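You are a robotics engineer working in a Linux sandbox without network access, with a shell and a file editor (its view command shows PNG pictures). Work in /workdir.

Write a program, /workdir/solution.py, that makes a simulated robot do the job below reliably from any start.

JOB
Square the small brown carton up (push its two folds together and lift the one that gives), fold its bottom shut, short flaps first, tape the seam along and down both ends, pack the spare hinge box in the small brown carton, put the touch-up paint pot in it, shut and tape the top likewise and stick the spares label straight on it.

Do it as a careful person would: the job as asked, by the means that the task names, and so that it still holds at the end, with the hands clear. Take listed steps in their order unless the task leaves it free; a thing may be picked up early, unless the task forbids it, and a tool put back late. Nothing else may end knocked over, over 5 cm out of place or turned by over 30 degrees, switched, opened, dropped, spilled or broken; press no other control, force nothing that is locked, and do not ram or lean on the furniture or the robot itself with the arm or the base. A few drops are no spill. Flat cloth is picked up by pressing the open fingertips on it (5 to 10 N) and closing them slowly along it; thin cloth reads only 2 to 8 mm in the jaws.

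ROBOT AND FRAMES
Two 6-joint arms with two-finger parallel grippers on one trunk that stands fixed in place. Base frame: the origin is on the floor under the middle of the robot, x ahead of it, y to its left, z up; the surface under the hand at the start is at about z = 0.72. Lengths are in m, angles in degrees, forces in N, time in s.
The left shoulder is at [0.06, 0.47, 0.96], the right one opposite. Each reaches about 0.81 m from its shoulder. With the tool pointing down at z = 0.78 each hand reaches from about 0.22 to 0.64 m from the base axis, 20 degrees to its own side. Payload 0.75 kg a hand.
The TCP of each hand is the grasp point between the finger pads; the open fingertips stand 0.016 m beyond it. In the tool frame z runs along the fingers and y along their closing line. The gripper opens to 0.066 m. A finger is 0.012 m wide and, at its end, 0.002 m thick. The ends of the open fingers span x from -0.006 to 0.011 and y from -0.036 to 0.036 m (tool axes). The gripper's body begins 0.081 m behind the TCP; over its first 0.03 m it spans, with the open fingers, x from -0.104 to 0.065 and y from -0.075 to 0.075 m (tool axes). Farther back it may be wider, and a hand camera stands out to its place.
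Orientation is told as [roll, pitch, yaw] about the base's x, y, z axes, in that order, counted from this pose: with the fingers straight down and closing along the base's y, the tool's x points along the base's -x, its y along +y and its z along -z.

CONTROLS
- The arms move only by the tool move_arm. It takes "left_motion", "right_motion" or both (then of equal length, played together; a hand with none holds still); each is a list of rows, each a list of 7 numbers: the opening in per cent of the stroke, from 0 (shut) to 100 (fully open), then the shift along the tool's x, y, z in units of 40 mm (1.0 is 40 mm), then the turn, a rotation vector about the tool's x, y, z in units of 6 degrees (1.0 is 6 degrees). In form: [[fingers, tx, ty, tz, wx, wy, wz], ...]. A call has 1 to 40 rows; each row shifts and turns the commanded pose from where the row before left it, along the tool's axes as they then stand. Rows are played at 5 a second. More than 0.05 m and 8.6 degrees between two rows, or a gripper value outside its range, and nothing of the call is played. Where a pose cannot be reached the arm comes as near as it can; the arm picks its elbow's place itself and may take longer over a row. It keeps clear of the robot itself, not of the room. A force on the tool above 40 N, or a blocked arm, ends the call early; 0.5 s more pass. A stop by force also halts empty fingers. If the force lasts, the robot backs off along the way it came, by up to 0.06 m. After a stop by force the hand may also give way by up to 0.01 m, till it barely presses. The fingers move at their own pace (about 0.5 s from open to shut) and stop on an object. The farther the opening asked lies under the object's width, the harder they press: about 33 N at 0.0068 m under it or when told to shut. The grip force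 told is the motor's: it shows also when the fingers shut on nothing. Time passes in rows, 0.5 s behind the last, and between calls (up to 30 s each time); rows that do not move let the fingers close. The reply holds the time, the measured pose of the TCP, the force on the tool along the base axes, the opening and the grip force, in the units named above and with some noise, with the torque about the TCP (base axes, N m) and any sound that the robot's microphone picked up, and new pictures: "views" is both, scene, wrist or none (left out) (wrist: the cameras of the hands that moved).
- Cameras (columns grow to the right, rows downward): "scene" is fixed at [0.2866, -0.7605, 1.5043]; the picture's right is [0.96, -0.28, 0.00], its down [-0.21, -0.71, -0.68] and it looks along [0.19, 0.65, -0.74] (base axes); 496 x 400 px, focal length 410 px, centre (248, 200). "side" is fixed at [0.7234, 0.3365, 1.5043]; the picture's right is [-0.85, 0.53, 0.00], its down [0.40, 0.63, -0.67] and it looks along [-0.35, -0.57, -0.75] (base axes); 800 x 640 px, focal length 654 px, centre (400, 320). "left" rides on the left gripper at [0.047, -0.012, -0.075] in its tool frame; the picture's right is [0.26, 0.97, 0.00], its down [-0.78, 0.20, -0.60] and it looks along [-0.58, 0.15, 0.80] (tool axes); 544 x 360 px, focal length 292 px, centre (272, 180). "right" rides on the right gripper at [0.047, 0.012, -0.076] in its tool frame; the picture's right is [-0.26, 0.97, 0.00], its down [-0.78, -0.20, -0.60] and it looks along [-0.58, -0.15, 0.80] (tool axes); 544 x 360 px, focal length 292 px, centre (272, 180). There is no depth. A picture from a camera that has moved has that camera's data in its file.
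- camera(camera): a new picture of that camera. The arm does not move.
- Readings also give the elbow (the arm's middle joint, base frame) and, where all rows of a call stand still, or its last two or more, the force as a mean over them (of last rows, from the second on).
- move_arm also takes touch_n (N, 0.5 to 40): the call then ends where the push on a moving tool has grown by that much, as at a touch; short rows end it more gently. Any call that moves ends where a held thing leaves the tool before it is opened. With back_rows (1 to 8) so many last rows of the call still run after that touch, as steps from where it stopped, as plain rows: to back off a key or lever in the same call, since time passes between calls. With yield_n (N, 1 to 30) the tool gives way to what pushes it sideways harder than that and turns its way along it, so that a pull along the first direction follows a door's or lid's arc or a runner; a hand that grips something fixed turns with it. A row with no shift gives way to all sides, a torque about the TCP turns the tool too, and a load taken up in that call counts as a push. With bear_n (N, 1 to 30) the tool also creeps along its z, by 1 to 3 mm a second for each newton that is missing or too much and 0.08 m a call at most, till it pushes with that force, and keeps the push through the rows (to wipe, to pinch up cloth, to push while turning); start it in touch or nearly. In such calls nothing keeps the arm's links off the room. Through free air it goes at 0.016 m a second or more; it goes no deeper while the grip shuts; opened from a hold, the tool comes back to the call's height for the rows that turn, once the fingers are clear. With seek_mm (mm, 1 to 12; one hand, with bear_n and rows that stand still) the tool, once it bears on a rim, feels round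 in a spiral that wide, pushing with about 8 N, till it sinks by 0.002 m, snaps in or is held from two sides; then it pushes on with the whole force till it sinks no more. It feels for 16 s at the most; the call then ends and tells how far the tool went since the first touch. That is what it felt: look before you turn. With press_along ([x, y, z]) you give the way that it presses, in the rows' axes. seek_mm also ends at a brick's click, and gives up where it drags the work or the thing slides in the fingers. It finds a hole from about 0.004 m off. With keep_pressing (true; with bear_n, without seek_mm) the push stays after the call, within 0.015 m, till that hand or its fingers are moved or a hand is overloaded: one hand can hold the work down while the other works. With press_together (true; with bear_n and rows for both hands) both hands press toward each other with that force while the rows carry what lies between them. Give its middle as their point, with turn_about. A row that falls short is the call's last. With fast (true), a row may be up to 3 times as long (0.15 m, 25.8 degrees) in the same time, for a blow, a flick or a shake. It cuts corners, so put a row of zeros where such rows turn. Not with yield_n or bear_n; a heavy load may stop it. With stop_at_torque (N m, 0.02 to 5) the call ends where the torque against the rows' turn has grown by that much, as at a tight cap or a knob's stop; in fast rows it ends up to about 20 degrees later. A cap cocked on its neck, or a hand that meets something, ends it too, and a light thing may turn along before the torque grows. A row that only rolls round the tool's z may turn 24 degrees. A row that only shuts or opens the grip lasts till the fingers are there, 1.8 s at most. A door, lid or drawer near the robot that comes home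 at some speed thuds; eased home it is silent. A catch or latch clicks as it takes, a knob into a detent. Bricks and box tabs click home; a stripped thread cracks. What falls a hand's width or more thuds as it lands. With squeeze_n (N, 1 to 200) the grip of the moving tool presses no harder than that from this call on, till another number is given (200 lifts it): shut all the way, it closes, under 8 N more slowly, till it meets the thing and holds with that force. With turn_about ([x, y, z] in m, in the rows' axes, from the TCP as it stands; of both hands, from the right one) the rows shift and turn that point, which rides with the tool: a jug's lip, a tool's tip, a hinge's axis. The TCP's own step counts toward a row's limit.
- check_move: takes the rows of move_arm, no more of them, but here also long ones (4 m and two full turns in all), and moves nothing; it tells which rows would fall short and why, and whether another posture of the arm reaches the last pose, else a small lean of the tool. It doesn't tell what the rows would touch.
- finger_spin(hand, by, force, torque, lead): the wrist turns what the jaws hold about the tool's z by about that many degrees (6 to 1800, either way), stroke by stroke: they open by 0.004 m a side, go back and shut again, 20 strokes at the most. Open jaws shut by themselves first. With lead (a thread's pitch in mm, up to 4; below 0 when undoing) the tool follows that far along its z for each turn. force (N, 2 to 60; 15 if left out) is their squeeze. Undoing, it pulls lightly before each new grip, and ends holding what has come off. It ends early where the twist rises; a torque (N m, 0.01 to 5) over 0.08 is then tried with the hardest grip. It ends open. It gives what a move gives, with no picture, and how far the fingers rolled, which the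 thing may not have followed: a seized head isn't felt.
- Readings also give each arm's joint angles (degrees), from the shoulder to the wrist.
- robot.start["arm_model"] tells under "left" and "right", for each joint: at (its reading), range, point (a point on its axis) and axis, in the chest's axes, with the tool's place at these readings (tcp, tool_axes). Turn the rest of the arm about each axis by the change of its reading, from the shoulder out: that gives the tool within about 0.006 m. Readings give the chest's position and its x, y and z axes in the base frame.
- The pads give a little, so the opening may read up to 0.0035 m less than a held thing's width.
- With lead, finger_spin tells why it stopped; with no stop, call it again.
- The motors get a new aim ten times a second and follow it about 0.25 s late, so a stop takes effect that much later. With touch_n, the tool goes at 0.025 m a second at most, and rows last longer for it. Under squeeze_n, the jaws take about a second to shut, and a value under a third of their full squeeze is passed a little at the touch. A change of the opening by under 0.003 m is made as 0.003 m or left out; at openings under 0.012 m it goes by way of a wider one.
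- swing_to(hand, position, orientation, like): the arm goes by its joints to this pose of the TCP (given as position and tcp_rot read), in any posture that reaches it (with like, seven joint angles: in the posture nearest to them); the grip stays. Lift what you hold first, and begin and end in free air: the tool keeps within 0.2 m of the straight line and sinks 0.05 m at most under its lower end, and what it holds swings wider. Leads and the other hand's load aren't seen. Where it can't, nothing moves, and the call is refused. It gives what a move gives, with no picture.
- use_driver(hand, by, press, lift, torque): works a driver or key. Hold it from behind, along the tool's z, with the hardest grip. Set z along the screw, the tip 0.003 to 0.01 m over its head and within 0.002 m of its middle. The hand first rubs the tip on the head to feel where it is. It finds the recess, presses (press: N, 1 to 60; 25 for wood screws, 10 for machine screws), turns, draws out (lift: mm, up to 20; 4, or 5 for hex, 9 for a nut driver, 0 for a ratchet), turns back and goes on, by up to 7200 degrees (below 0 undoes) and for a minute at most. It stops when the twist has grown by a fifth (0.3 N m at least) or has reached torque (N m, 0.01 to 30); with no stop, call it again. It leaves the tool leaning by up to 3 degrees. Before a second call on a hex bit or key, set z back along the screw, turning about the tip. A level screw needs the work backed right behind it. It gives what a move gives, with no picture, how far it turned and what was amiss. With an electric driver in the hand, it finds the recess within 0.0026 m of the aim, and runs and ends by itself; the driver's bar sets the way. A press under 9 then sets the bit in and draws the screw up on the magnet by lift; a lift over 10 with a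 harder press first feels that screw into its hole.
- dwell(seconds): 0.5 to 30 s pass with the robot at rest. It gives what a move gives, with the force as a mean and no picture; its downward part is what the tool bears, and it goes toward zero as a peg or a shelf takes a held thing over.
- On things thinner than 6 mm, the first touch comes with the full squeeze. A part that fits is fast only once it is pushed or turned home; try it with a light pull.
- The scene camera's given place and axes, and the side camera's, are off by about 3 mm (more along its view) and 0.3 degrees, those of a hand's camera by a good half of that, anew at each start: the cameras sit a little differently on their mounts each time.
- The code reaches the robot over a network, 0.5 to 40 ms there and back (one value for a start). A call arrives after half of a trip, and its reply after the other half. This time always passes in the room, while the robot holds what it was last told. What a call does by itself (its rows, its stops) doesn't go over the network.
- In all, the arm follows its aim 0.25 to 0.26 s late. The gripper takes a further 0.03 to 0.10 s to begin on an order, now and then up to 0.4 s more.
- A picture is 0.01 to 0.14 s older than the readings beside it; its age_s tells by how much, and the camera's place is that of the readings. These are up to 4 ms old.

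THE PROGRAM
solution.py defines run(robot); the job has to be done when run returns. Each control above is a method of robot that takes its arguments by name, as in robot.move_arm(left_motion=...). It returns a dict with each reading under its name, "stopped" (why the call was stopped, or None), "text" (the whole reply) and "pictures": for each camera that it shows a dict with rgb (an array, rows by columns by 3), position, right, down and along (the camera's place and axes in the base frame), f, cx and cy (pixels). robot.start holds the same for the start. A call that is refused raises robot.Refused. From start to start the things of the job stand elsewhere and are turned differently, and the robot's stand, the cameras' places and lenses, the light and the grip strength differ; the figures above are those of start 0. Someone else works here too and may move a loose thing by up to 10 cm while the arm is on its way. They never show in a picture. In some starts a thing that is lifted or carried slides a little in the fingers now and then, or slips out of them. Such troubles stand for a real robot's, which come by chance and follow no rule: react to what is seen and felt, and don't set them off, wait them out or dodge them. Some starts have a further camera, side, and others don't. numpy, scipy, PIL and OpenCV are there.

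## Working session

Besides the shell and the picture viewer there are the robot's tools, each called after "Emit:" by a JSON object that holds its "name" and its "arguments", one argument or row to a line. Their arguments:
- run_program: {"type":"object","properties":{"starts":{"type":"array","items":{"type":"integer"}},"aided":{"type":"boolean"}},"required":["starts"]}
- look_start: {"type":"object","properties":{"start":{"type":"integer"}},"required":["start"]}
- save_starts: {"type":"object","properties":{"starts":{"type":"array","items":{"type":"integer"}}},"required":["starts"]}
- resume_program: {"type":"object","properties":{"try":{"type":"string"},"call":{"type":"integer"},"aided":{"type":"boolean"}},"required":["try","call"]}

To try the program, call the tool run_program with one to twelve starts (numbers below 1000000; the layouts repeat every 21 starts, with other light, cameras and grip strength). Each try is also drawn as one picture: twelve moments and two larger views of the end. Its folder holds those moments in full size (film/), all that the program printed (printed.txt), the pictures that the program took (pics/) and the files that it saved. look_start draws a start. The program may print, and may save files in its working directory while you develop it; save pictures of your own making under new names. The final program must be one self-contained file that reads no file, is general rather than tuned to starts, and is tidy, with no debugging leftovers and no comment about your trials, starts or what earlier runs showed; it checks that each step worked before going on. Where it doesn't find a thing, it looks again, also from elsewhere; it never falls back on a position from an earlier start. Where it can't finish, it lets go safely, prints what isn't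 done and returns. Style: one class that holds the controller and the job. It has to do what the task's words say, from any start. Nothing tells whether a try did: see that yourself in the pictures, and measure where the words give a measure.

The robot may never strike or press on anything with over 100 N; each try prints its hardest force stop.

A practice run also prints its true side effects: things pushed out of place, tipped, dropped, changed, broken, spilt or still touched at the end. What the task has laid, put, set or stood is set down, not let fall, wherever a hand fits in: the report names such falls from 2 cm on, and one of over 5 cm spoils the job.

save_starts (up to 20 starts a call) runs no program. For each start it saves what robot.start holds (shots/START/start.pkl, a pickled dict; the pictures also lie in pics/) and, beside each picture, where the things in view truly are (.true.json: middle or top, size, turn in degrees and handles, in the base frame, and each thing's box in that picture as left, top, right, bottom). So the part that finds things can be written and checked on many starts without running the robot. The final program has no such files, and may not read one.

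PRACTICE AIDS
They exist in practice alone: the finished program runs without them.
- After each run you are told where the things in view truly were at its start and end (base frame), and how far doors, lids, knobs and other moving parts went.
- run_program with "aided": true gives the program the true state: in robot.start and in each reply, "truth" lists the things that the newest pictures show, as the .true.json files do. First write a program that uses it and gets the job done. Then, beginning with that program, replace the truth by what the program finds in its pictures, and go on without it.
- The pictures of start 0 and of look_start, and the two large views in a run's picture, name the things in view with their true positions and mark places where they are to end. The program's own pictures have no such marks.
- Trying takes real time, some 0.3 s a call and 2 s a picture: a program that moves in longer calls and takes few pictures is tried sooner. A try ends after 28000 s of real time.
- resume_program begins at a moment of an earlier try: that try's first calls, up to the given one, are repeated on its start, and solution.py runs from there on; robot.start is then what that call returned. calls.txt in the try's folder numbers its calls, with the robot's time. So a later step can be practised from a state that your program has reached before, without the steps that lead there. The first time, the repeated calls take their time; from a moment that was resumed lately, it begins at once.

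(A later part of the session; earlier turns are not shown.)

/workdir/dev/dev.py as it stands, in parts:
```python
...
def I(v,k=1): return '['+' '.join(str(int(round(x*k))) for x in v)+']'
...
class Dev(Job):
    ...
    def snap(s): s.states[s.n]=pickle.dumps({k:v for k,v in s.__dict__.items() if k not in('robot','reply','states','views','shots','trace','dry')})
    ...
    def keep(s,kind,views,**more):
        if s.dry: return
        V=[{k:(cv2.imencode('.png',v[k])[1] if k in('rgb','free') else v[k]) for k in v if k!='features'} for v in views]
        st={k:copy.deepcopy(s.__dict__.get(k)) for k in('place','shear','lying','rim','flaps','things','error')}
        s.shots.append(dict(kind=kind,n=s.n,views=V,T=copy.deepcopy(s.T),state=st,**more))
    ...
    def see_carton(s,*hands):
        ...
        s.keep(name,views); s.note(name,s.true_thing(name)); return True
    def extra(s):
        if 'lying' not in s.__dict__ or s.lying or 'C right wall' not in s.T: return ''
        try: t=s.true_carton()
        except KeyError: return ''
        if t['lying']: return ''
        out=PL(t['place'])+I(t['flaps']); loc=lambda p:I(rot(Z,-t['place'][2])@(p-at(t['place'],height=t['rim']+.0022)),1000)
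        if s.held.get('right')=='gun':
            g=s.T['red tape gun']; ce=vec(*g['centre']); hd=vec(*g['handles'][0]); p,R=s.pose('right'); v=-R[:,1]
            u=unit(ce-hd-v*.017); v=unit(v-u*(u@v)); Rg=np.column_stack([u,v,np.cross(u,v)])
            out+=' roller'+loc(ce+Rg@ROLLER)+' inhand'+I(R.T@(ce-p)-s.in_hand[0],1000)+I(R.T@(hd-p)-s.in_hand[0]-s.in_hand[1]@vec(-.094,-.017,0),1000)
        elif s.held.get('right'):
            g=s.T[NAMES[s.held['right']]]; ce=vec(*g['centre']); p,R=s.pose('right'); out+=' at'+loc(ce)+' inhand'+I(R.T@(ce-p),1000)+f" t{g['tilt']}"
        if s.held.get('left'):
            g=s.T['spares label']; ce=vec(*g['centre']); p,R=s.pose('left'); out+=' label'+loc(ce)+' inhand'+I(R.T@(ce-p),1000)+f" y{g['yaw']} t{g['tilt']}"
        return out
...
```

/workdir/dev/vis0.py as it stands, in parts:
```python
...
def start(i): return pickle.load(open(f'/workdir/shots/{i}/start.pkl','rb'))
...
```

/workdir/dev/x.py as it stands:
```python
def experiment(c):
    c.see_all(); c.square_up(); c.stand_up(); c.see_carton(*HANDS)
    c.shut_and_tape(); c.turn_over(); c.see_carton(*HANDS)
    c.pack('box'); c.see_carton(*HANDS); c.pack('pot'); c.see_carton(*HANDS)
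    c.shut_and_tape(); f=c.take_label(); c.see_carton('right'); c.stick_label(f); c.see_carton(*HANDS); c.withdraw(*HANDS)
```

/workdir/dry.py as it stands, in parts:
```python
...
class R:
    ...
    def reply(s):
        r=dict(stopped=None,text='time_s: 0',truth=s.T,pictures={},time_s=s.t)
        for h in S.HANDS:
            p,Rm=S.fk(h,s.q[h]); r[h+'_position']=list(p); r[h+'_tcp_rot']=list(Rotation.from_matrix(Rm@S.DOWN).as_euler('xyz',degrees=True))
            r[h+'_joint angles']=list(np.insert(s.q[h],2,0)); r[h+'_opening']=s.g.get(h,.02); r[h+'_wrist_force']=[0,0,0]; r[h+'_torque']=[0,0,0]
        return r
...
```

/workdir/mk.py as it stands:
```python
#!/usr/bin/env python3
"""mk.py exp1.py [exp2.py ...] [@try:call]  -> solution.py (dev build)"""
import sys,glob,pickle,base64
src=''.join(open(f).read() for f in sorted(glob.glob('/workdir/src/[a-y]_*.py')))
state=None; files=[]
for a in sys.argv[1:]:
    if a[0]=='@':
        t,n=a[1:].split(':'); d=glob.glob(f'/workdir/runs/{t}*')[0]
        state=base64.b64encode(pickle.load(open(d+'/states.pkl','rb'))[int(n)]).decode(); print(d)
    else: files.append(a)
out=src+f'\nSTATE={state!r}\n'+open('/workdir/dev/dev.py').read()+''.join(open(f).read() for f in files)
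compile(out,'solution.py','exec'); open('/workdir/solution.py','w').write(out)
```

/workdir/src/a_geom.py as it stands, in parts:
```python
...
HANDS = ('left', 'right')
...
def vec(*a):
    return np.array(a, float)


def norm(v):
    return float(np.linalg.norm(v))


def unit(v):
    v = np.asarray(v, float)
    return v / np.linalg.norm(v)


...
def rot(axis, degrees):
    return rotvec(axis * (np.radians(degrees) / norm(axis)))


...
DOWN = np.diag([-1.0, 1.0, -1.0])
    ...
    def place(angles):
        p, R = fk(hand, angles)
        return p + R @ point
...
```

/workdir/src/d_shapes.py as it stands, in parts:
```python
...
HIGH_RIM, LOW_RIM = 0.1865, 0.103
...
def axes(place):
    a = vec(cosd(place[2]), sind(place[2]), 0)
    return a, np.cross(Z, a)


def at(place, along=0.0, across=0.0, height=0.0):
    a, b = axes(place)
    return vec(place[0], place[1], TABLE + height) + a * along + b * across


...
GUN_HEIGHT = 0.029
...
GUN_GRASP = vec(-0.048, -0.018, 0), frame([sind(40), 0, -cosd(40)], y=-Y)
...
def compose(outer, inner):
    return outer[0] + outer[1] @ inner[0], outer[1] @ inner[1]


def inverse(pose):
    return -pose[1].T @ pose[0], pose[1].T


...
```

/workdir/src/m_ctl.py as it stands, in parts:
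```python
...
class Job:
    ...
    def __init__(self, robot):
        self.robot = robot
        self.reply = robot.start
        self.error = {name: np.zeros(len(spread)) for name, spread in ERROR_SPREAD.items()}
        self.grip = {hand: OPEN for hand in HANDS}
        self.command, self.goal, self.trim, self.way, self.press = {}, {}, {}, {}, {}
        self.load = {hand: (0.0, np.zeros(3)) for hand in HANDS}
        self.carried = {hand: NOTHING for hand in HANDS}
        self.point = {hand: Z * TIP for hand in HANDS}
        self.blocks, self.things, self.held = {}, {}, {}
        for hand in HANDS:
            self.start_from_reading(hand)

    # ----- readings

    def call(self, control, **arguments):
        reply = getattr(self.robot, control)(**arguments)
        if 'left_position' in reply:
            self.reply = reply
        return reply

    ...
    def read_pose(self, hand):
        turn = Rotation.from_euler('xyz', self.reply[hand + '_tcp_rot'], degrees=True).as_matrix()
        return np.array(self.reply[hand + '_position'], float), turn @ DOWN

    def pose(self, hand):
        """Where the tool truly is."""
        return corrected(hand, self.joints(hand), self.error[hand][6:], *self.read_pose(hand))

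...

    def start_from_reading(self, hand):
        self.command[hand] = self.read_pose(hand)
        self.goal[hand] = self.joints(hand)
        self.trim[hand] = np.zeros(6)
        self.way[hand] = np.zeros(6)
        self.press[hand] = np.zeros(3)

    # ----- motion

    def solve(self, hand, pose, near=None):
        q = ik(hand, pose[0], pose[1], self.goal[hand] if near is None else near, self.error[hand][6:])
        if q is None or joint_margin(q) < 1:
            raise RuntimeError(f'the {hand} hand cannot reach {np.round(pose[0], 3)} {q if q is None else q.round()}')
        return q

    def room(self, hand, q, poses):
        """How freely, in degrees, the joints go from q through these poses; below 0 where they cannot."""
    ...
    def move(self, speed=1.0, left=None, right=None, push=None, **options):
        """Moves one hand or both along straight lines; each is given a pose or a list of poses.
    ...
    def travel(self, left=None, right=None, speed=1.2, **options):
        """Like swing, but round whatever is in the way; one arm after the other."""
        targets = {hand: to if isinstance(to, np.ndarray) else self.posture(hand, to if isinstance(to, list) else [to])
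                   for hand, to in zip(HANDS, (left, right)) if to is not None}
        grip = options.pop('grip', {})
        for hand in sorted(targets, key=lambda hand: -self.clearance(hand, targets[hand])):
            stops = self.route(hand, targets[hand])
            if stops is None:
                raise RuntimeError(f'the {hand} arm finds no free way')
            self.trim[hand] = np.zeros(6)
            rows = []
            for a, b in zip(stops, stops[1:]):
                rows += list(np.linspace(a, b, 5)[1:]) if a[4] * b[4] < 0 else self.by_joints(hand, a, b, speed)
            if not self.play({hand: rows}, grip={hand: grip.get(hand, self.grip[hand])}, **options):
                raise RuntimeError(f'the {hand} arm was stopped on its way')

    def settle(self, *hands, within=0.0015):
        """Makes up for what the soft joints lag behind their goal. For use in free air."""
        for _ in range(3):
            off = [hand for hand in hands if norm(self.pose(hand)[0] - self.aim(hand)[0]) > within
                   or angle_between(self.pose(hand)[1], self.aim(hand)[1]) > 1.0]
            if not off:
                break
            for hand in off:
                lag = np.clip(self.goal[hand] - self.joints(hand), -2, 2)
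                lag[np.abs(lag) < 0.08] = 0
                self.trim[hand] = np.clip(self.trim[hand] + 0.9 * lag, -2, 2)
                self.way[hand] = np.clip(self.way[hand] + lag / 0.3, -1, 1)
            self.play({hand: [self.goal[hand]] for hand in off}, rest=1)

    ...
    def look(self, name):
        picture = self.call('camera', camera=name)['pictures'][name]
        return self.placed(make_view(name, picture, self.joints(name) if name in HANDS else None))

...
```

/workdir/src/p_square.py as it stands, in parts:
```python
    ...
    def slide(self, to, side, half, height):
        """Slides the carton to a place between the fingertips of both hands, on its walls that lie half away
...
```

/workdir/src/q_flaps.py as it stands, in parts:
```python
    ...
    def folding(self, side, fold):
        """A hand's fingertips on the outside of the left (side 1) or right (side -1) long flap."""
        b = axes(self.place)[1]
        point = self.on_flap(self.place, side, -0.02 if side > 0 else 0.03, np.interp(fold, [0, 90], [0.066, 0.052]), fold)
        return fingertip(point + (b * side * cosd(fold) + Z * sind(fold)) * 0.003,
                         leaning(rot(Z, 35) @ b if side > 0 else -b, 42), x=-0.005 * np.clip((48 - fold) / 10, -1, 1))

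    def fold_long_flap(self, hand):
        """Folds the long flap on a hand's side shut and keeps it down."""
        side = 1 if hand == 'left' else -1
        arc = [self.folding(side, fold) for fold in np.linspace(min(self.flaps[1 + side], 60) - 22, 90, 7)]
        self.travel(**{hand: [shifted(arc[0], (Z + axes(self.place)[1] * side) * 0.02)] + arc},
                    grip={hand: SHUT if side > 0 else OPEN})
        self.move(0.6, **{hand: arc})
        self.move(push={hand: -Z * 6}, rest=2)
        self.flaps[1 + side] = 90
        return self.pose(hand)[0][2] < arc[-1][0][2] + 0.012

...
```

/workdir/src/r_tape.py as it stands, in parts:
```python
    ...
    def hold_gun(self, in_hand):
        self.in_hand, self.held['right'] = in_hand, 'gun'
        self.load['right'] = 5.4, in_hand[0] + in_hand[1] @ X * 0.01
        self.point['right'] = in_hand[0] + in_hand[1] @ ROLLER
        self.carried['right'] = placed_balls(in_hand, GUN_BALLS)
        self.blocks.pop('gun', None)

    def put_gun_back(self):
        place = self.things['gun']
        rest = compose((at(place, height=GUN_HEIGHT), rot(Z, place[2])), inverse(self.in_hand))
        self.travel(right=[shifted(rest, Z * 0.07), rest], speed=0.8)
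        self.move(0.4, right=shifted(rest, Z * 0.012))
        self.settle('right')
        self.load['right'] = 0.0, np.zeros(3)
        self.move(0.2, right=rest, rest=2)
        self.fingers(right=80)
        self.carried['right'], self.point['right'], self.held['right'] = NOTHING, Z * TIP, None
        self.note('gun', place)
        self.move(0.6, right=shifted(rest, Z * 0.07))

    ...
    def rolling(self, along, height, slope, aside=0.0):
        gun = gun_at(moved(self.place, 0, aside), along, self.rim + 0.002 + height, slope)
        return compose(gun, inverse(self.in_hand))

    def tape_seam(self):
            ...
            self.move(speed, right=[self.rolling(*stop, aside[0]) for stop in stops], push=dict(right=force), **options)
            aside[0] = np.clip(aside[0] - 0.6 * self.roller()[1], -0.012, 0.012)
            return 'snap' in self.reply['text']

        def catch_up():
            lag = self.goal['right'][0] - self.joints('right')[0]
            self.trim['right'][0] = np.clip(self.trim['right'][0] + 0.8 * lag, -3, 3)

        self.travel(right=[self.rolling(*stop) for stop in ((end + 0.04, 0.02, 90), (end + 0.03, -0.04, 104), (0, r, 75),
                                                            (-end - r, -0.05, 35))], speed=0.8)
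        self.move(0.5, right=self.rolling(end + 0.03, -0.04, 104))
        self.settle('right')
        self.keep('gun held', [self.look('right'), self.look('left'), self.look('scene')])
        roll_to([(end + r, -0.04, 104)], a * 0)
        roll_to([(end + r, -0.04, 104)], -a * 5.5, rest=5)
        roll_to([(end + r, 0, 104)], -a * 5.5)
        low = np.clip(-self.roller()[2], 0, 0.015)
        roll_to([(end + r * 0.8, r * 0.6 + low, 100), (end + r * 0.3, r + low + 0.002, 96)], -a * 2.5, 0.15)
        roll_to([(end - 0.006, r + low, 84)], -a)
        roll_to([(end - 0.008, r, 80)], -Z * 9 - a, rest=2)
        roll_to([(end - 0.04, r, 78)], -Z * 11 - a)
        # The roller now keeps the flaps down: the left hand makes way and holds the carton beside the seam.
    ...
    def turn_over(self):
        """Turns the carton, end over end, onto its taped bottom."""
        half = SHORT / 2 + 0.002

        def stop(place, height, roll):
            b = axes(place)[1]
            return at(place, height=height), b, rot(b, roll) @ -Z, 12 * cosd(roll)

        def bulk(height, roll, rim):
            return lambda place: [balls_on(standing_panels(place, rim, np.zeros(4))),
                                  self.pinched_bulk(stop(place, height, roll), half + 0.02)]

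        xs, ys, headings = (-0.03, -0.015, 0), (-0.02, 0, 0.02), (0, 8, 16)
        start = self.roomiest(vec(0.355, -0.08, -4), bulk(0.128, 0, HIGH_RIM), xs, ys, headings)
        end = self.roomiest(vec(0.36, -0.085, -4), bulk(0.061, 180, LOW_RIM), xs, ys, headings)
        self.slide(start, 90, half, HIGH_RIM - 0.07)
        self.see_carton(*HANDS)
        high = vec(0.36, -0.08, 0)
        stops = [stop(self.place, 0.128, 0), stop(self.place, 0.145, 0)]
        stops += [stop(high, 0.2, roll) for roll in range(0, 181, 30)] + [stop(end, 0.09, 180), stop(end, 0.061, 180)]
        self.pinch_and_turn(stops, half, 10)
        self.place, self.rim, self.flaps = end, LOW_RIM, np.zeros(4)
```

```bash
cd /workdir && sed -n 1,200p runs/069_start0/trace.txt | cut -c1-230; ls runs/069_start0 runs/069_start0/film
```

```text
#171 experiment:1559 C[316 -182 856] -25 t90 w92  R[0 0 0][0 0 2] [350 -102 -25][0 0 0 0]
#172 experiment:1559 C[316 -182 856] -25 t90 w92  R[-2 1 -2][-6 -3 -3] [350 -102 -25][0 0 0 0]
#173 experiment:1559 C[316 -182 856] -25 t90 w92 L[0 3 -1][0 -2 -4]  [350 -102 -25][0 0 0 0]
#174 experiment:1559 C[316 -182 856] -25 t90 w92  R[-3 -3 0][4 3 4] [350 -102 -25][0 0 0 0]
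room working_place [352 -105 -26] [35 76 30]
#178 fold_short_flaps:1148 C[316 -182 856] -25 t90 w92 L[0 2 2][0 -1 3]  [350 -102 -25][0 0 0 0]
#179 fold_short_flaps:1148 C[316 -182 856] -25 t90 w92  R[-1 -1 -2][-8 -6 -2] [350 -102 -25][0 0 0 0]
#180 fold_short_flaps:1150 C[316 -182 856] -25 t90 w92  R[-3 -2 -3][1 0 3] [350 -102 -25][0 0 0 0]
#181 fold_short_flaps:1151 C[311 -180 856] -25 t90 w91  R[-3 -2 -5][0 0 3] [347 -101 -25][0 0 0 0]
#182 fold_short_flaps:1156 C[310 -187 856] -23 t90 w88 L[-6 -4 9][0 -4 7]  [347 -108 -23][-1 80 0 0]
#183 fold_short_flaps:1157 C[310 -186 856] -23 t90 w88 L[-1 -1 6][2 -3 6]  [347 -107 -23][-1 132 0 0]
#184 fold_short_flaps:1158 C[311 -187 856] -23 t90 w88 L[1 0 -1][5 -14 0]  [348 -108 -23][-1 171 0 1]
#185 fold_short_flaps:1154 C[311 -187 856] -23 t90 w88  R[-3 -3 -7][-4 -2 -1] [348 -108 -23][-1 171 0 1]
#186 fold_short_flaps:1155 C[311 -187 856] -23 t90 w88  R[-1 -2 -6][11 6 2] [348 -108 -23][-1 171 0 1]
#187 fold_short_flaps:1156 C[305 -187 856] -23 t90 w88  R[10 -12 2][4 0 8] [342 -108 -23][-1 171 -1 94]
#188 fold_short_flaps:1157 C[309 -186 857] -22 t90 w88  R[4 2 11][0 0 14] [344 -106 -22][-1 171 -1 133]
#189 fold_short_flaps:1158 C[301 -181 859] -20 t91 w82  R[-1 11 13][-2 -2 1] [340 -104 -20][-1 171 0 169]
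#191 fold_short_flaps:1160 C[307 -183 856] -22 t90 w87 L[2 -3 6][-5 12 -1] R[1 7 11][5 6 11] [344 -104 -22][-1 132 0 136]
#192 fold_short_flaps:1162 C[309 -184 856] -23 t90 w88 L[1 -1 2][6 -13 3] R[-1 0 2][9 7 2] [346 -105 -23][-1 112 0 112]
#193 shut_flaps:1205 C[309 -184 856] -23 t90 w88 L[2 3 5][0 0 -4]  [346 -105 -23][-1 112 0 112]
#194 shut_flaps:1205 C[309 -184 856] -23 t90 w88  R[-4 -4 3][5 3 4] [346 -105 -23][-1 112 0 112]
#198 grip_flaps:1107 C[309 -184 856] -23 t90 w88 L[-1 1 4][0 -1 4]  [346 -105 -23][-1 112 0 112]
#199 grip_flaps:1108 C[309 -184 856] -23 t90 w88 L[0 -1 4][-5 10 -1]  [346 -105 -23][-1 112 0 112]
#200 grip_flaps:1109 C[309 -184 856] -23 t90 w88 L[2 1 2][-4 9 -1]  [346 -105 -23][-1 112 0 112]
#201 grip_flaps:1109 C[309 -184 856] -23 t90 w88 L[0 0 1][-1 4 1]  [346 -105 -23][-1 112 0 112]
#202 grip_flaps:1110 C[309 -185 856] -23 t90 w88 L[0 1 0][-2 5 0]  [346 -106 -23][-1 111 0 111]
#203 fold_long_flap:1176 C[309 -185 856] -23 t90 w88  R[-3 1 5][6 4 1] [346 -106 -23][-1 111 0 111]
#204 fold_long_flap:1178 C[338 -168 856] -21 t90 w88  R[8 -1 15][2 -3 13] [372 -88 -21][69 106 3 103]
#205 fold_long_flap:1179 C[336 -173 856] -21 t90 w89  R[7 -4 5][3 -1 11] [369 -92 -21][89 105 2 100]
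#206 shut_flaps:1214 C[336 -173 856] -21 t90 w89 L[18 14 0][0 2 0]  [369 -92 -21][91 105 1 100]
#207 shut_flaps:1214 C[336 -173 856] -21 t90 w89 L[-1 4 -4][3 -9 -1]  [369 -92 -21][91 105 1 100]
#208 shut_flaps:1215 C[336 -173 856] -21 t90 w89 L[1 3 3][2 -4 -2]  [369 -92 -21][91 105 1 100]
#211 shut_flaps:1215 C[336 -173 856] -21 t90 w89 L[2 2 1][1 0 3]  [369 -92 -21][91 105 1 100]
#213 fold_long_flap:1176 C[336 -173 856] -21 t90 w89 L[0 3 1][8 -7 0]  [369 -92 -21][91 105 1 100]
#214 fold_long_flap:1178 C[336 -174 856] -21 t90 w88 L[29 12 22][8 0 12]  [369 -94 -21][91 105 57 100]
#215 fold_long_flap:1179 C[336 -174 856] -21 t90 w92 L[17 9 3][6 -4 10]  [364 -92 -21][90 105 89 100]
#216 hold_seam:1187 C[336 -173 856] -21 t90 w92 L[1 1 3][1 -1 -6]  [363 -91 -21][90 105 43 100]
#217 hold_seam:1189 C[336 -173 856] -21 t90 w92 L[2 2 6][-5 7 -1]  [363 -91 -21][90 105 43 100]
#218 hold_seam:1190 C[336 -174 856] -21 t90 w92 L[3 6 1][-1 4 14]  [363 -91 -21][90 105 91 100]
#219 hold_seam:1191 C[336 -173 856] -21 t90 w92  R[-3 0 4][6 4 -1] [363 -91 -21][90 105 91 100]
#220 shut_flaps:1219 C[336 -174 856] -21 t90 w92  R[-2 -3 4][2 1 -3] [363 -91 -21][90 105 91 100]
#223 shut_flaps:1219 C[336 -174 856] -21 t90 w92  R[-1 -1 5][-11 -4 -6] [363 -91 -21][90 105 91 100]
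#225 find:826 C[336 -174 856] -21 t90 w92  R[-3 0 -1][10 -3 1] [363 -91 -21][90 105 91 100]
#228 find:826 C[335 -174 856] -21 t90 w92  R[-3 -1 -4][-11 7 -2] [363 -91 -21][90 105 91 100]
#230 take_gun:1228 C[335 -174 856] -21 t90 w92  R[-2 2 1][4 -2 -6] [363 -92 -21][90 105 91 100]
#232 take_gun:1231 C[335 -174 856] -21 t90 w92  R[1 2 2][-4 0 4] [363 -92 -21][90 105 91 100]
#233 take_gun:1232 C[335 -174 856] -21 t90 w92  R[1 2 -1][-4 2 3] [363 -92 -21][90 105 91 100]
#234 take_gun:1232 C[335 -174 856] -21 t90 w92  R[-1 -1 -2][-1 1 -3] [363 -92 -21][90 105 91 100]
#235 take_gun:1232 C[335 -174 856] -21 t90 w92  R[0 -1 -1][4 -2 -7] [363 -92 -21][90 105 91 100]
#236 take_gun:1233 C[335 -174 856] -21 t90 w92  R[0 -1 0][3 -1 0] [363 -92 -21][90 105 91 100]
#237 take_gun:1236 C[335 -174 856] -21 t90 w92  R[-1 -1 4][2 -3 -9] [363 -92 -21][90 105 91 100] roller[417 -457 -91] inhand[-3 1 7][7 3 -3]
#238 tape_seam:1283 C[335 -174 856] -21 t90 w92  R[-4 -6 11][-9 -3 -9] [363 -92 -21][90 105 91 100] roller[95 76 193] inhand[0 0 12][16 2 -3]
#239 tape_seam:1283 C[335 -174 856] -21 t90 w92  R[0 -7 12][-11 -5 -9] [363 -92 -21][90 105 91 100] roller[168 43 28] inhand[-1 3 13][16 4 -2]
#240 tape_seam:1285 C[335 -174 856] -21 t90 w92  R[0 -3 12][-13 -4 -7] [363 -92 -21][90 105 91 100] roller[156 48 -31] inhand[-1 2 13][17 3 -2]
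#241 tape_seam:1286 C[335 -174 856] -21 t90 w92  R[2 -1 2][-14 -4 -7] [363 -92 -21][90 105 91 100] roller[154 45 -43] inhand[-1 2 13][16 3 -1]
#242 tape_seam:1286 C[335 -174 856] -21 t90 w92  R[1 -1 0][3 1 0] [363 -92 -21][90 105 91 100] roller[154 44 -45] inhand[-1 2 13][16 3 -2]
#246 tape_seam:1288 C[335 -174 856] -21 t90 w92  R[2 -1 -7][17 5 -3] [363 -92 -21][90 105 91 100] roller[137 42 -52] inhand[-1 2 12][16 3 -1]
#247 tape_seam:1289 C[335 -174 856] -21 t90 w92  R[-1 -1 -7][18 3 -4] [363 -92 -21][90 105 91 100] roller[137 43 -53] inhand[-1 0 12][17 5 -2]
#248 tape_seam:1290 C[335 -174 856] -21 t90 w92  R[-2 -1 -8][2 -2 -10] [363 -92 -21][90 105 91 100] roller[137 42 -16] inhand[-1 -1 13][16 5 -1]
#249 tape_seam:1292 C[335 -174 856] -21 t90 w92  R[-2 2 -5][15 5 0] [363 -92 -21][90 105 91 100] roller[124 49 11] inhand[-1 1 13][16 5 -2]
#250 tape_seam:1293 C[335 -174 856] -21 t90 w92  R[1 0 -2][13 7 0] [363 -92 -21][90 105 91 100] roller[124 45 12] inhand[-1 2 13][16 6 -1]
#251 tape_seam:1294 C[335 -175 856] -21 t90 w92  R[5 -12 -10][3 -2 -2] [363 -92 -21][90 105 91 100] roller[137 31 -2] inhand[-2 2 13][16 6 -2]
#252 tape_seam:1295 C[334 -175 856] -21 t90 w92  R[20 -23 -32][17 3 -4] [362 -92 -21][90 105 91 100] roller[136 25 -24] inhand[-3 0 12][16 10 0]
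#253 tape_seam:1298 C[297 -166 856] -17 t90 w88 L[-2 -1 4][0 0 -3]  [326 -83 -17][70 104 65 99] roller[137 31 -28] inhand[-1 1 13][16 7 0]
#254 tape_seam:1299 C[293 -150 856] -14 t90 w88 L[2 1 6][-6 7 1]  [317 -66 -14][54 104 54 99] roller[137 11 -29] inhand[0 3 14][16 5 1]
#255 tape_seam:1300 C[293 -149 856] -14 t90 w88 L[2 -3 12][2 -2 7]  [317 -65 -14][54 104 79 99] roller[138 10 -29] inhand[0 2 14][15 6 0]
#256 tape_seam:1301 C[293 -146 856] -14 t90 w88 L[1 0 4][1 -2 16]  [318 -62 -14][54 104 90 99] roller[136 6 -29] inhand[0 3 13][15 5 0]
#257 TEXT heard: rip
#257 tape_seam:1304 C[293 -146 856] -14 t90 w88  R[15 -15 -33][15 5 -3] [317 -62 -14][54 104 90 99] roller[137 4 -27] inhand[-1 0 13][17 8 0]
#258 TEXT heard: rip
#258 tape_seam:1304 C[292 -145 856] -14 t90 w88  R[27 -20 -27][21 5 -2] [316 -62 -14][54 104 90 99] roller[137 1 -16] inhand[-1 -4 13][16 10 1]
#259 tape_seam:1304 C[298 -144 860] -10 t90 w91  R[18 -11 -10][-5 -2 8] [312 -58 -10][30 106 91 101] roller[92 -16 5] inhand[5 0 8][12 8 4]
#260 tape_seam:1304 C[295 -138 856] -11 t90 w91  R[26 -9 -16][3 -7 5] [310 -52 -11][28 106 91 100] roller[45 -16 4] inhand[4 -3 5][10 11 3]
#261 TEXT heard: snap
#261 tape_seam:1304 C[295 -136 856] -11 t90 w91  R[-3 4 -14][2 -5 0] [310 -50 -11][34 106 91 100] roller[-26 -14 6] inhand[5 -4 0][7 12 5]
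#262 tape_seam:1306 C[295 -136 856] -11 t90 w91  R[-4 4 -14][4 -9 -2] [310 -50 -11][34 106 91 100] roller[-45 -14 8] inhand[5 -4 0][6 11 5]
#263 tape_seam:1307 C[295 -136 856] -11 t90 w91  R[-6 5 1][0 0 5] [310 -50 -11][34 105 91 100] roller[-65 -19 8] inhand[8 -1 -2][5 9 5]
#264 tape_seam:1309 C[320 -152 856] -11 t90 w88  R[29 -3 -1][-4 9 -1] [340 -68 -11][34 105 90 100] roller[-60 -20 6] inhand[8 -1 0][6 9 4]
#265 tape_seam:1310 C[320 -154 856] -11 t90 w88  R[23 2 10][-5 4 12] [339 -70 -11][39 105 90 100] roller[-51 -19 11] inhand[6 -4 -5][4 12 5]
#266 tape_seam:1312 C[320 -157 856] -11 t90 w88  R[24 1 17][-4 10 6] [338 -72 -10][36 105 90 100] roller[-42 -18 9] inhand[6 -4 -4][5 13 7]
#267 tape_seam:1312 C[319 -158 856] -11 t90 w88  R[20 1 20][-4 9 8] [338 -73 -11][35 105 90 100] roller[-40 -17 9] inhand[5 -5 -4][5 13 6]
#268 tape_seam:1312 C[319 -158 856] -10 t90 w88  R[18 1 24][-6 7 12] [338 -73 -10][34 105 90 100] roller[-39 -17 8] inhand[6 -4 -4][5 13 7]
#269 tape_seam:1312 C[319 -158 856] -10 t90 w88  R[17 1 29][-7 6 14] [338 -73 -10][32 105 91 100] roller[-38 -18 7] inhand[6 -4 -4][5 13 7]
#270 tape_seam:1312 C[320 -158 856] -10 t90 w88  R[15 2 34][-7 6 18] [338 -73 -10][32 105 91 100] roller[-35 -17 7] inhand[7 -5 -4][5 13 8]
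#271 tape_seam:1314 C[297 -158 856] -3 t90 w89  R[17 2 -2][2 -8 -8] [303 -72 -3][42 105 89 100] roller[-118 -6 71] inhand[14 4 -5][5 4 9]
#272 tape_seam:1315 C[297 -161 856] -3 t90 w89 L[0 2 1][0 -2 -5]  [304 -74 -3][42 105 54 100] roller[-119 -6 71] inhand[14 4 -5][5 4 10]
#273 put_gun_back:1251 C[312 -175 856] 3 t90 w88  R[-2 -14 -6][0 -1 0] [310 -88 3][42 104 54 99] roller[236 -153 213] inhand[11 -2 -5][2 -2 9]
#274 put_gun_back:1251 C[312 -175 856] 3 t90 w88  R[-13 -12 -3][1 0 0] [310 -88 3][42 104 54 99] roller[240 -612 -132] inhand[1 2 11][15 2 -2]
#275 put_gun_back:1252 C[312 -175 856] 3 t90 w88  R[-9 -15 1][-4 2 3] [310 -88 3][42 104 54 99] roller[243 -619 -160] inhand[3 3 6][10 2 0]
#276 put_gun_back:1253 C[312 -175 856] 3 t90 w88  R[-2 -6 -1][-4 1 2] [310 -88 3][42 104 54 99] roller[253 -606 -161] inhand[3 2 6][8 2 1]
#277 put_gun_back:1253 C[312 -175 856] 3 t90 w88  R[-2 -5 -2][0 -1 -5] [310 -88 3][42 104 54 99] roller[253 -605 -160] inhand[4 3 5][8 2 1]
#278 put_gun_back:1253 C[312 -175 856] 3 t90 w88  R[-2 -5 -1][4 -2 -11] [310 -88 3][42 104 54 99] roller[254 -603 -160] inhand[4 2 5][8 2 2]
#279 put_gun_back:1255 C[312 -175 856] 3 t90 w88  R[-6 -2 -2][-6 2 16] [310 -88 3][42 104 54 99] roller[250 -598 -160] inhand[6 2 2][5 3 3]
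#280 put_gun_back:1256 C[312 -175 856] 3 t90 w88  R[-8 -1 -5][-3 2 4] [310 -88 3][42 104 54 99] roller[250 -598 -159] inhand[10 3 -1][9 3 2]
#281 put_gun_back:1259 C[312 -175 856] 3 t90 w88  R[-12 -1 -6][3 -3 -6] [310 -88 3][42 104 54 99]
#282 shut_and_tape:1322 C[312 -175 856] 3 t90 w88 L[1 4 3][1 -1 -4]  [310 -88 3][42 104 54 99]
#283 shut_and_tape:1322 C[312 -175 856] 3 t90 w88  R[2 -7 -4][1 1 -4] [310 -88 3][42 104 54 99]
#284 shut_and_tape:1322 C[312 -175 856] 3 t90 w88  R[2 -7 -4][1 1 -4] [310 -88 3][42 104 54 99]
#288 shut_and_tape:1323 C[312 -175 856] 3 t90 w88 L[-1 3 -1][2 -11 3]  [310 -88 3][42 104 54 99]
#289 shut_and_tape:1323 C[312 -175 856] 3 t90 w88  R[3 -14 -12][-9 -4 -4] [310 -88 3][42 104 54 99]
room turn_over [340 -80 -4] [36 30]
room turn_over [330 -85 12] [15 20]
#293 slide:1015 C[312 -175 856] 3 t90 w88 L[-1 -1 2][0 0 2]  [310 -88 3][42 104 54 99]
#294 slide:1015 C[312 -175 856] 3 t90 w88  R[0 -8 -6][7 2 -2] [310 -88 3][42 104 54 99]
#295 slide:1016 C[312 -175 856] 3 t90 w88 L[3 1 4][-4 4 3] R[1 -11 -7][-4 -3 2] [310 -88 3][42 104 54 99]
#296 slide:1017 C[312 -178 856] 3 t90 w88 L[1 -2 5][-4 6 3] R[2 -7 -6][-4 -3 2] [311 -92 3][42 104 54 99]
#297 slide:1018 C[300 -170 856] -4 t90 w88 L[-4 -4 6][-6 6 2] R[3 -7 -6][-3 -5 3] [308 -84 -4][42 104 54 99]
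#298 slide:1019 C[299 -170 856] -4 t90 w88 L[0 1 3][7 -6 -4] R[-1 -9 -8][6 3 -4] [308 -84 -4][42 104 54 99]
#299 turn_over:1344 C[299 -170 856] -4 t90 w88 L[1 1 4][-4 7 -7]  [308 -84 -4][42 104 54 99]
#300 turn_over:1344 C[299 -170 856] -4 t90 w88  R[3 -7 -3][0 1 -4] [308 -84 -4][42 104 54 99]
runs/069_start0:
calls.txt
film
film.png
pics
printed.txt
shots.pkl
solution.py
states.pkl
trace.txt

runs/069_start0/film:
00_0s.png
01_27s.png
02_65s.png
03_96s.png
04_127s.png
05_179s.png
06_228s.png
07_312s.png
08_370s.png
09_397s.png
10_515s.png
11_541s.png
```

```bash
cd /workdir && cat tmp/S.py; cat > tmp/shots.py <<'EOF'
import pickle,glob,cv2,numpy as np
def load(run):
    d=glob.glob(f'/workdir/runs/{run}*')[0]
    S=pickle.load(open(d+'/shots.pkl','rb'))
    for s in S:
        for v in s['views']:
            v['rgb']=cv2.imdecode(v['rgb'],cv2.IMREAD_UNCHANGED); v['free']=cv2.imdecode(v['free'],cv2.IMREAD_UNCHANGED)
    return S
def sheet(ims,out='/workdir/tmp/m.png',cols=3,w=544):
    ims=[cv2.resize(i,(w,int(i.shape[0]*w/i.shape[1])),interpolation=cv2.INTER_AREA if w<i.shape[1] else cv2.INTER_CUBIC) for i in ims]
    rows=[]
    for k in range(0,len(ims),cols):
        r=ims[k:k+cols]; h=max(i.shape[0] for i in r)
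        r=[np.pad(i,((0,h-i.shape[0]),(0,0),(0,0))) for i in r]+[np.zeros((h,w,3),np.uint8)]*(cols-len(r))
        rows.append(np.hstack(r))
    cv2.imwrite(out,np.vstack(rows)[:,:,::-1])
EOF
cd tmp && python3 -c "
from shots import *
S=load('069_start0')
print([(i,s['kind'],s['n'],[v['name'] for v in s['views']]) for i,s in enumerate(S)])
g=[s for s in S if s['kind']=='gun held'][0]
g2=[s for s in S if s['kind']=='gun']
sheet([v['rgb'] for v in g['views']]+[v['rgb'] for s in g2 for v in s['views'] if v['name']!='scene'])
"
```

```text
import importlib.util,numpy as np,glob,types,sys
np.set_printoptions(precision=3,suppress=True,linewidth=200)
sys.path.insert(0,'/workdir/dev')
exec(''.join(open(f).read() for f in sorted(glob.glob('/workdir/src/[a-y]_*.py'))))
[(0, 'carton', 177, ['left', 'right', 'scene']), (1, 'carton', 197, ['left', 'right', 'scene']), (2, 'carton', 212, ['left', 'scene', 'left']), (3, 'carton', 224, ['right', 'scene', 'right']), (4, 'gun', 229, ['right', 'scene', 'right']), (5, 'gun', 231, ['right']), (6, 'gun held', 245, ['right', 'left', 'scene']), (7, 'carton', 287, ['left', 'right', 'scene']), (8, 'tape', 292, ['left', 'right', 'scene']), (9, 'carton', 303, ['left', 'right', 'scene'])]
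```

View /workdir/tmp/m.png

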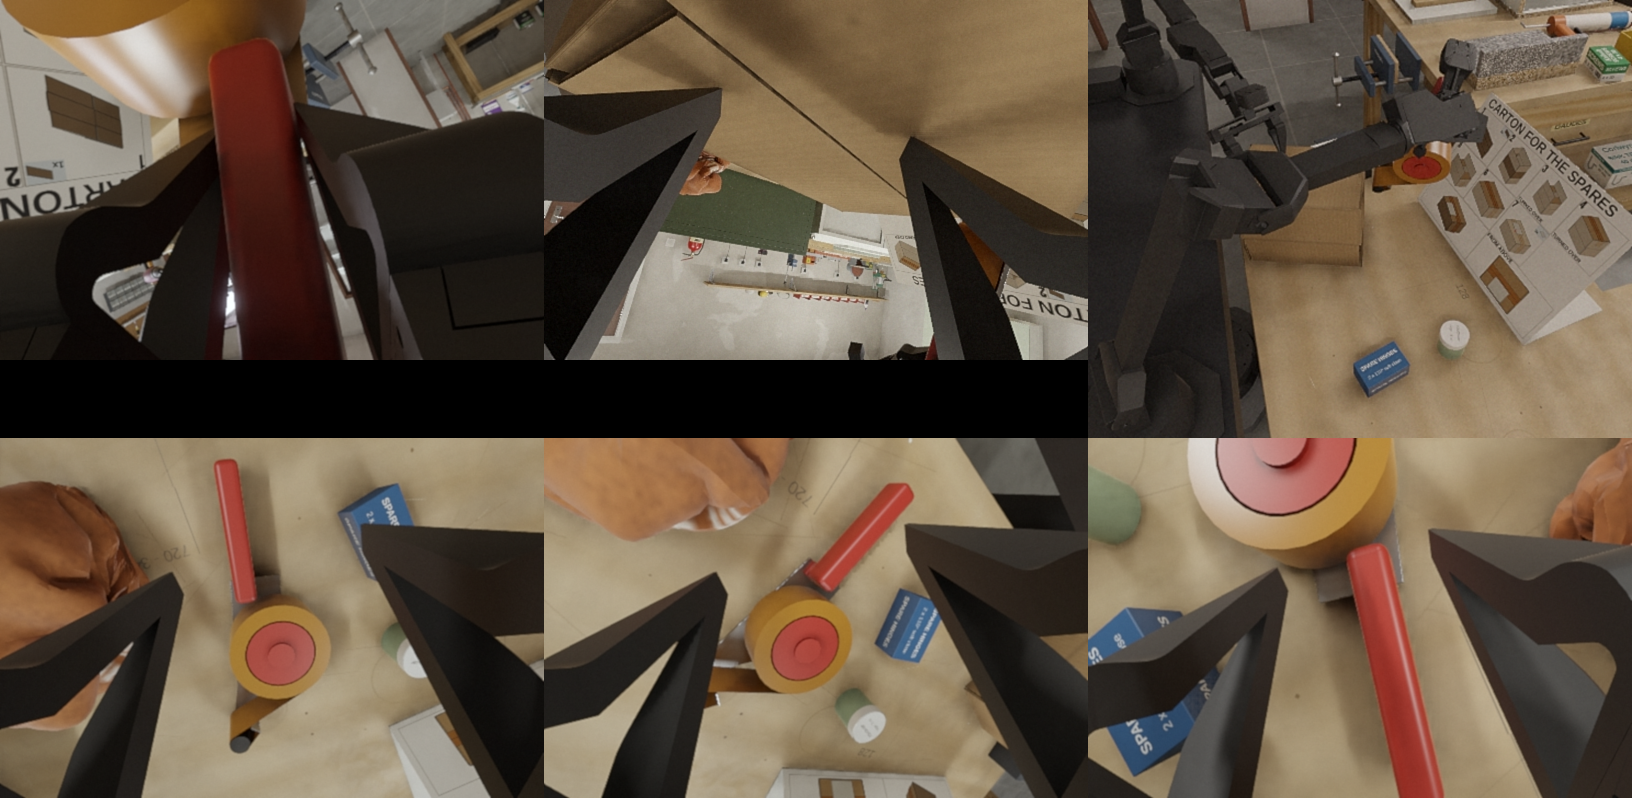

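```bash
cd /workdir && cat dry.py && python3 - <<'EOF'
import re
def sub(f,a,b,n=1):
    s=open(f).read(); assert s.count(a)>=1,(f,a); open(f,'w').write(s.replace(a,b) if n==0 else s.replace(a,b,n))
m='src/m_ctl.py'
sub(m,"""        for hand in HANDS:
            self.start_from_reading(hand)

    # ----- readings""","""        self.unsure = set()
        for hand in HANDS:
            self.start_from_reading(hand)

    # ----- readings""")
sub(m,"""    def start_from_reading(self, hand):
        self.command[hand] = self.read_pose(hand)
""","""    def start_from_reading(self, hand):
        \"\"\"Rows are steps from the last command, which after a stop is known only roughly.\"\"\"
        self.unsure.add(hand)
        self.command[hand] = self.read_pose(hand)
""")
sub(m,"""    # ----- motion
""","""    def make_sure(self, hand):
        \"\"\"Gives a hand in free air its command anew, as a whole pose.\"\"\"
        if hand in self.unsure:
            p, R = self.command[hand]
            turn = Rotation.from_matrix(R @ DOWN).as_euler('xyz', degrees=True)
            try:
                self.call('swing_to', hand=hand, position=p.tolist(), orientation=turn.tolist(),
                          like=list(self.reply[hand + '_joint angles']))
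                self.unsure.remove(hand)
            except self.robot.Refused as why:
                print('REFUSED', why)

    # ----- motion
""")
sub(m,"""                raise RuntimeError(f'the {hand} arm was stopped on its way')
""","""                raise RuntimeError(f'the {hand} arm was stopped on its way')
            self.make_sure(hand)
""")
q='src/q_flaps.py'
sub(q,"np.interp(fold, [0, 90], [0.066, 0.052])","np.interp(fold, [0, 90], [0.068, 0.062])")
sub(q,"""        self.move(0.6, **{hand: arc})
        self.move(push={hand: -Z * 6}, rest=2)
""","""        inward = -axes(self.place)[1] * side
        self.move(0.6, **{hand: arc[:4]}, push={hand: inward * 1.5})
        self.move(0.5, **{hand: arc[4:]}, push={hand: -Z * 4})
        self.move(push={hand: -Z * 6}, rest=2)
""")
r='src/r_tape.py'
sub(r,"""        self.travel(right=[self.rolling(*stop) for stop in ((end + 0.04, 0.02, 90), (end + 0.03, -0.04, 104), (0, r, 75),
                                                            (-end - r, -0.05, 35))], speed=0.8)
        self.move(0.5, right=self.rolling(end + 0.03, -0.04, 104))
        self.settle('right')
        self.keep('gun held', [self.look('right'), self.look('left'), self.look('scene')])
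""","""        self.see_gun_in_hand()
        self.travel(right=[self.rolling(*stop) for stop in ((end + 0.04, 0.03, 90), (end + 0.03, -0.04, 104), (0, r, 75),
                                                            (-end - r, -0.05, 35))], speed=0.8, rest=2)
        self.see_gun_in_hand()
        self.move(0.5, right=self.rolling(end + 0.03, -0.04, 104))
        self.settle('right')
""")
sub(r,"""        rest = compose((at(place, height=GUN_HEIGHT), rot(Z, place[2])), inverse(self.in_hand))
""","""        rest = compose((at(place, height=GUN_HEIGHT), rot(Z, place[2])), GUN_GRASP)
""")
d='dev/dev.py'
sub(d,"""    def extra(s):""","""    def true_in_hand(s):
        g=s.T['red tape gun']; ce=vec(*g['centre']); hd=vec(*g['handles'][0]); p,R=s.pose('right'); v=-R[:,1]
        u=unit(ce-hd-v*.017); v=unit(v-u*(u@v)); return compose(inverse((p,R)),(ce,np.column_stack([u,v,np.cross(u,v)])))
    def see_gun_in_hand(s):
        if s.dry:
            import os
            s.hold_gun(compose((np.zeros(3),rot(Y,float(os.environ.get('DROOP',0)))),inverse(GUN_GRASP))); return
        v=[s.look('right')]; h=s.true_in_hand(); s.keep('gun held',v,in_hand=h); s.hold_gun(h); s.snap()
        print(f'#{s.n} gun in hand',I(inverse(h)[0],1000),'GAM',round(np.degrees(np.arcsin(h[1][2,0]))))
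    def extra(s):""")
EOF
```

```text
#!/usr/bin/env python3
"""dry.py [start] : run solution.py against a kinematic stand-in (no physics) to catch reach errors"""
import sys,pickle,base64,os,numpy as np,importlib.util,glob,json
from scipy.spatial.transform import Rotation
sp=importlib.util.spec_from_file_location('sol','/workdir/solution.py'); S=importlib.util.module_from_spec(sp); sp.loader.exec_module(S)
os.chdir('/workdir/tmp')
class R:
    class Refused(Exception): pass
    def __init__(s):
        i=int(sys.argv[1]) if len(sys.argv)>1 else 10
        st=pickle.load(open(f'/workdir/shots/{i}/start.pkl','rb')); s.pics=st['pictures']; s.g={}
        s.q={h:np.delete(np.array(st[h+'_joint angles']),2) for h in S.HANDS}
        T={}
        if getattr(S,'STATE',None):
            d=pickle.loads(base64.b64decode(S.STATE)); s.q={h:d['goal'][h].copy() for h in S.HANDS}; s.cmd=dict(d['command'])
        else:
            s.cmd={h:S.fk(h,s.q[h]) for h in S.HANDS}
            for f in glob.glob(f'/workdir/shots/{i}/pics/*.true.json'):
                for t in json.load(open(f))['things']: T[t['name']]=t
            if 'small brown carton' not in T:
                w=T['small brown carton left wall']; ax=-np.array(w['axis']); p=np.array(w['centre'])-.035*np.cross([0,0,1],ax)
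                T['small brown carton']=dict(name='small brown carton',centre=list(p),yaw=S.heading(ax)-90,tilt=0)
            T.setdefault('red tape gun',dict(name='red tape gun',centre=[.47,-.58,.749],yaw=0))
            T.setdefault('carton leaflet',dict(name='carton leaflet',centre=[.68,-.2,.85],yaw=-90))
        s.T=list(T.values()); s.t=0; s.start=s.reply(); s.start['pictures']=s.pics
    def reply(s):
        r=dict(stopped=None,text='time_s: 0',truth=s.T,pictures={},time_s=s.t)
        for h in S.HANDS:
            p,Rm=S.fk(h,s.q[h]); r[h+'_position']=list(p); r[h+'_tcp_rot']=list(Rotation.from_matrix(Rm@S.DOWN).as_euler('xyz',degrees=True))
            r[h+'_joint angles']=list(np.insert(s.q[h],2,0)); r[h+'_opening']=s.g.get(h,.02); r[h+'_wrist_force']=[0,0,0]; r[h+'_torque']=[0,0,0]
        return r
    def move_arm(s,**k):
        for h in S.HANDS:
            for row in k.get(h+'_motion') or []:
                p,Rm=s.cmd[h]; s.cmd[h]=p,Rm=p+Rm@np.array(row[1:4])*.04,Rm@S.rotvec(np.radians(np.array(row[4:])*6))
                c=S.ik_all(h,p,Rm)
                if c: s.q[h]=min(c,key=lambda q:np.abs(q-s.q[h]).sum())+S.SAG[h]
        s.t+=.5+.2*max(len(k.get(h+'_motion') or []) for h in S.HANDS)
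        for h in S.HANDS:
            if k.get(h+'_motion'):
                import traceback; names=[f.name for f in traceback.extract_stack()]
                s.g[h]=max(k[h+'_motion'][-1][0]*.00066,.0217 if 'take_gun' in names else .052 if 'pack' in names else .003)
        return s.reply()
    def swing_to(s,hand,position,orientation,like):
        s.q[hand]=np.delete(np.array(like),2); s.cmd[hand]=S.fk(hand,s.q[hand]); s.t+=2; print('swing_to',hand,s.q[hand].round()); return s.reply()
    def camera(s,camera): r=s.reply(); r['pictures']={camera:s.pics[camera]}; return r
    def dwell(s,seconds): return s.reply()
S.run(R())
```

```bash
cd /workdir && ./mk.py dev/x.py && python3 - <<'EOF'
exec(open('/workdir/tmp/S.py').read())
for d in (15,-15):
    h=compose((np.zeros(3),rot(Y,d)),inverse(GUN_GRASP)); print(d,np.degrees(np.arcsin(h[1][2,0])))
EOF
for d in 0 -16; do for i in 0 7 10 16; do echo "== $d $i"; DROOP=$d ./dry.py $i | grep -v room; done; done
```

```text
15 25.000000000000004
-15 55.0
== 0 0
swing_to right [ 27.  18. 122.  -0.  42.  34.]
swing_to left [ 55.  47.  70.   6.  42. -14.]
== 0 7
swing_to right [ 29.  22. 114.  -0.  45.  15.]
swing_to left [ 64.  38.  87. -13.  35.  28.]
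== 0 10
swing_to right [35. 31. 97. -0. 52. 31.]
swing_to left [50. 34. 96.  4. 29. -7.]
WARN q3 left 51 fold_short_flaps:1172
WARN q3 left 51 fold_short_flaps:1178
== 0 16
swing_to right [ 29.  15. 127.  -0.  40.  37.]
swing_to left [ 56.  46.  71.   7.  41. -15.]
== -16 0
swing_to right [ 27.  18. 122.  -0.  42.  34.]
swing_to left [ 55.  47.  70.   6.  42. -14.]
== -16 7
swing_to right [ 29.  22. 114.  -0.  45.  15.]
swing_to left [ 64.  38.  87. -13.  35.  28.]
== -16 10
swing_to right [35. 31. 97. -0. 52. 31.]
swing_to left [50. 34. 96.  4. 29. -7.]
WARN q3 left 51 fold_short_flaps:1172
WARN q3 left 51 fold_short_flaps:1178
WARN q3 right 51 tape_seam:1309
== -16 16
swing_to right [ 29.  15. 127.  -0.  40.  37.]
swing_to left [ 56.  46.  71.   7.  41. -15.]
```

```bash
cd /workdir && cat > tmp/ed.py <<'EOF'
def sub(f,a,b,n=1):
    f='/workdir/'+f; s=open(f).read(); assert s.count(a)>=1,(f,a[:60]); assert n==0 or s.count(a)==1,('many',f,a[:60]); open(f,'w').write(s.replace(a,b))
def cut(f,a,b,new):
    """replace from the start of a up to (not including) b"""
    f='/workdir/'+f; s=open(f).read(); i=s.index(a); j=s.index(b,i+1) if b else len(s); open(f,'w').write(s[:i]+new+s[j:])
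EOF
cd tmp && python3 - <<'EOF'
from ed import *
sub('src/r_tape.py',"""        self.slide(start, 90, half, HIGH_RIM - 0.07)
        self.see_carton(*HANDS)
""","""        for _ in range(3):
            self.slide(start, 90, half, HIGH_RIM - 0.07)
            self.see_carton(*HANDS)
            if norm(at(self.place) - at(start)) < 0.015 and abs(self.place[2] - start[2]) < 7:
                break
""")
EOF
cd .. && ./mk.py dev/x.py
```

```text
(no output)
```

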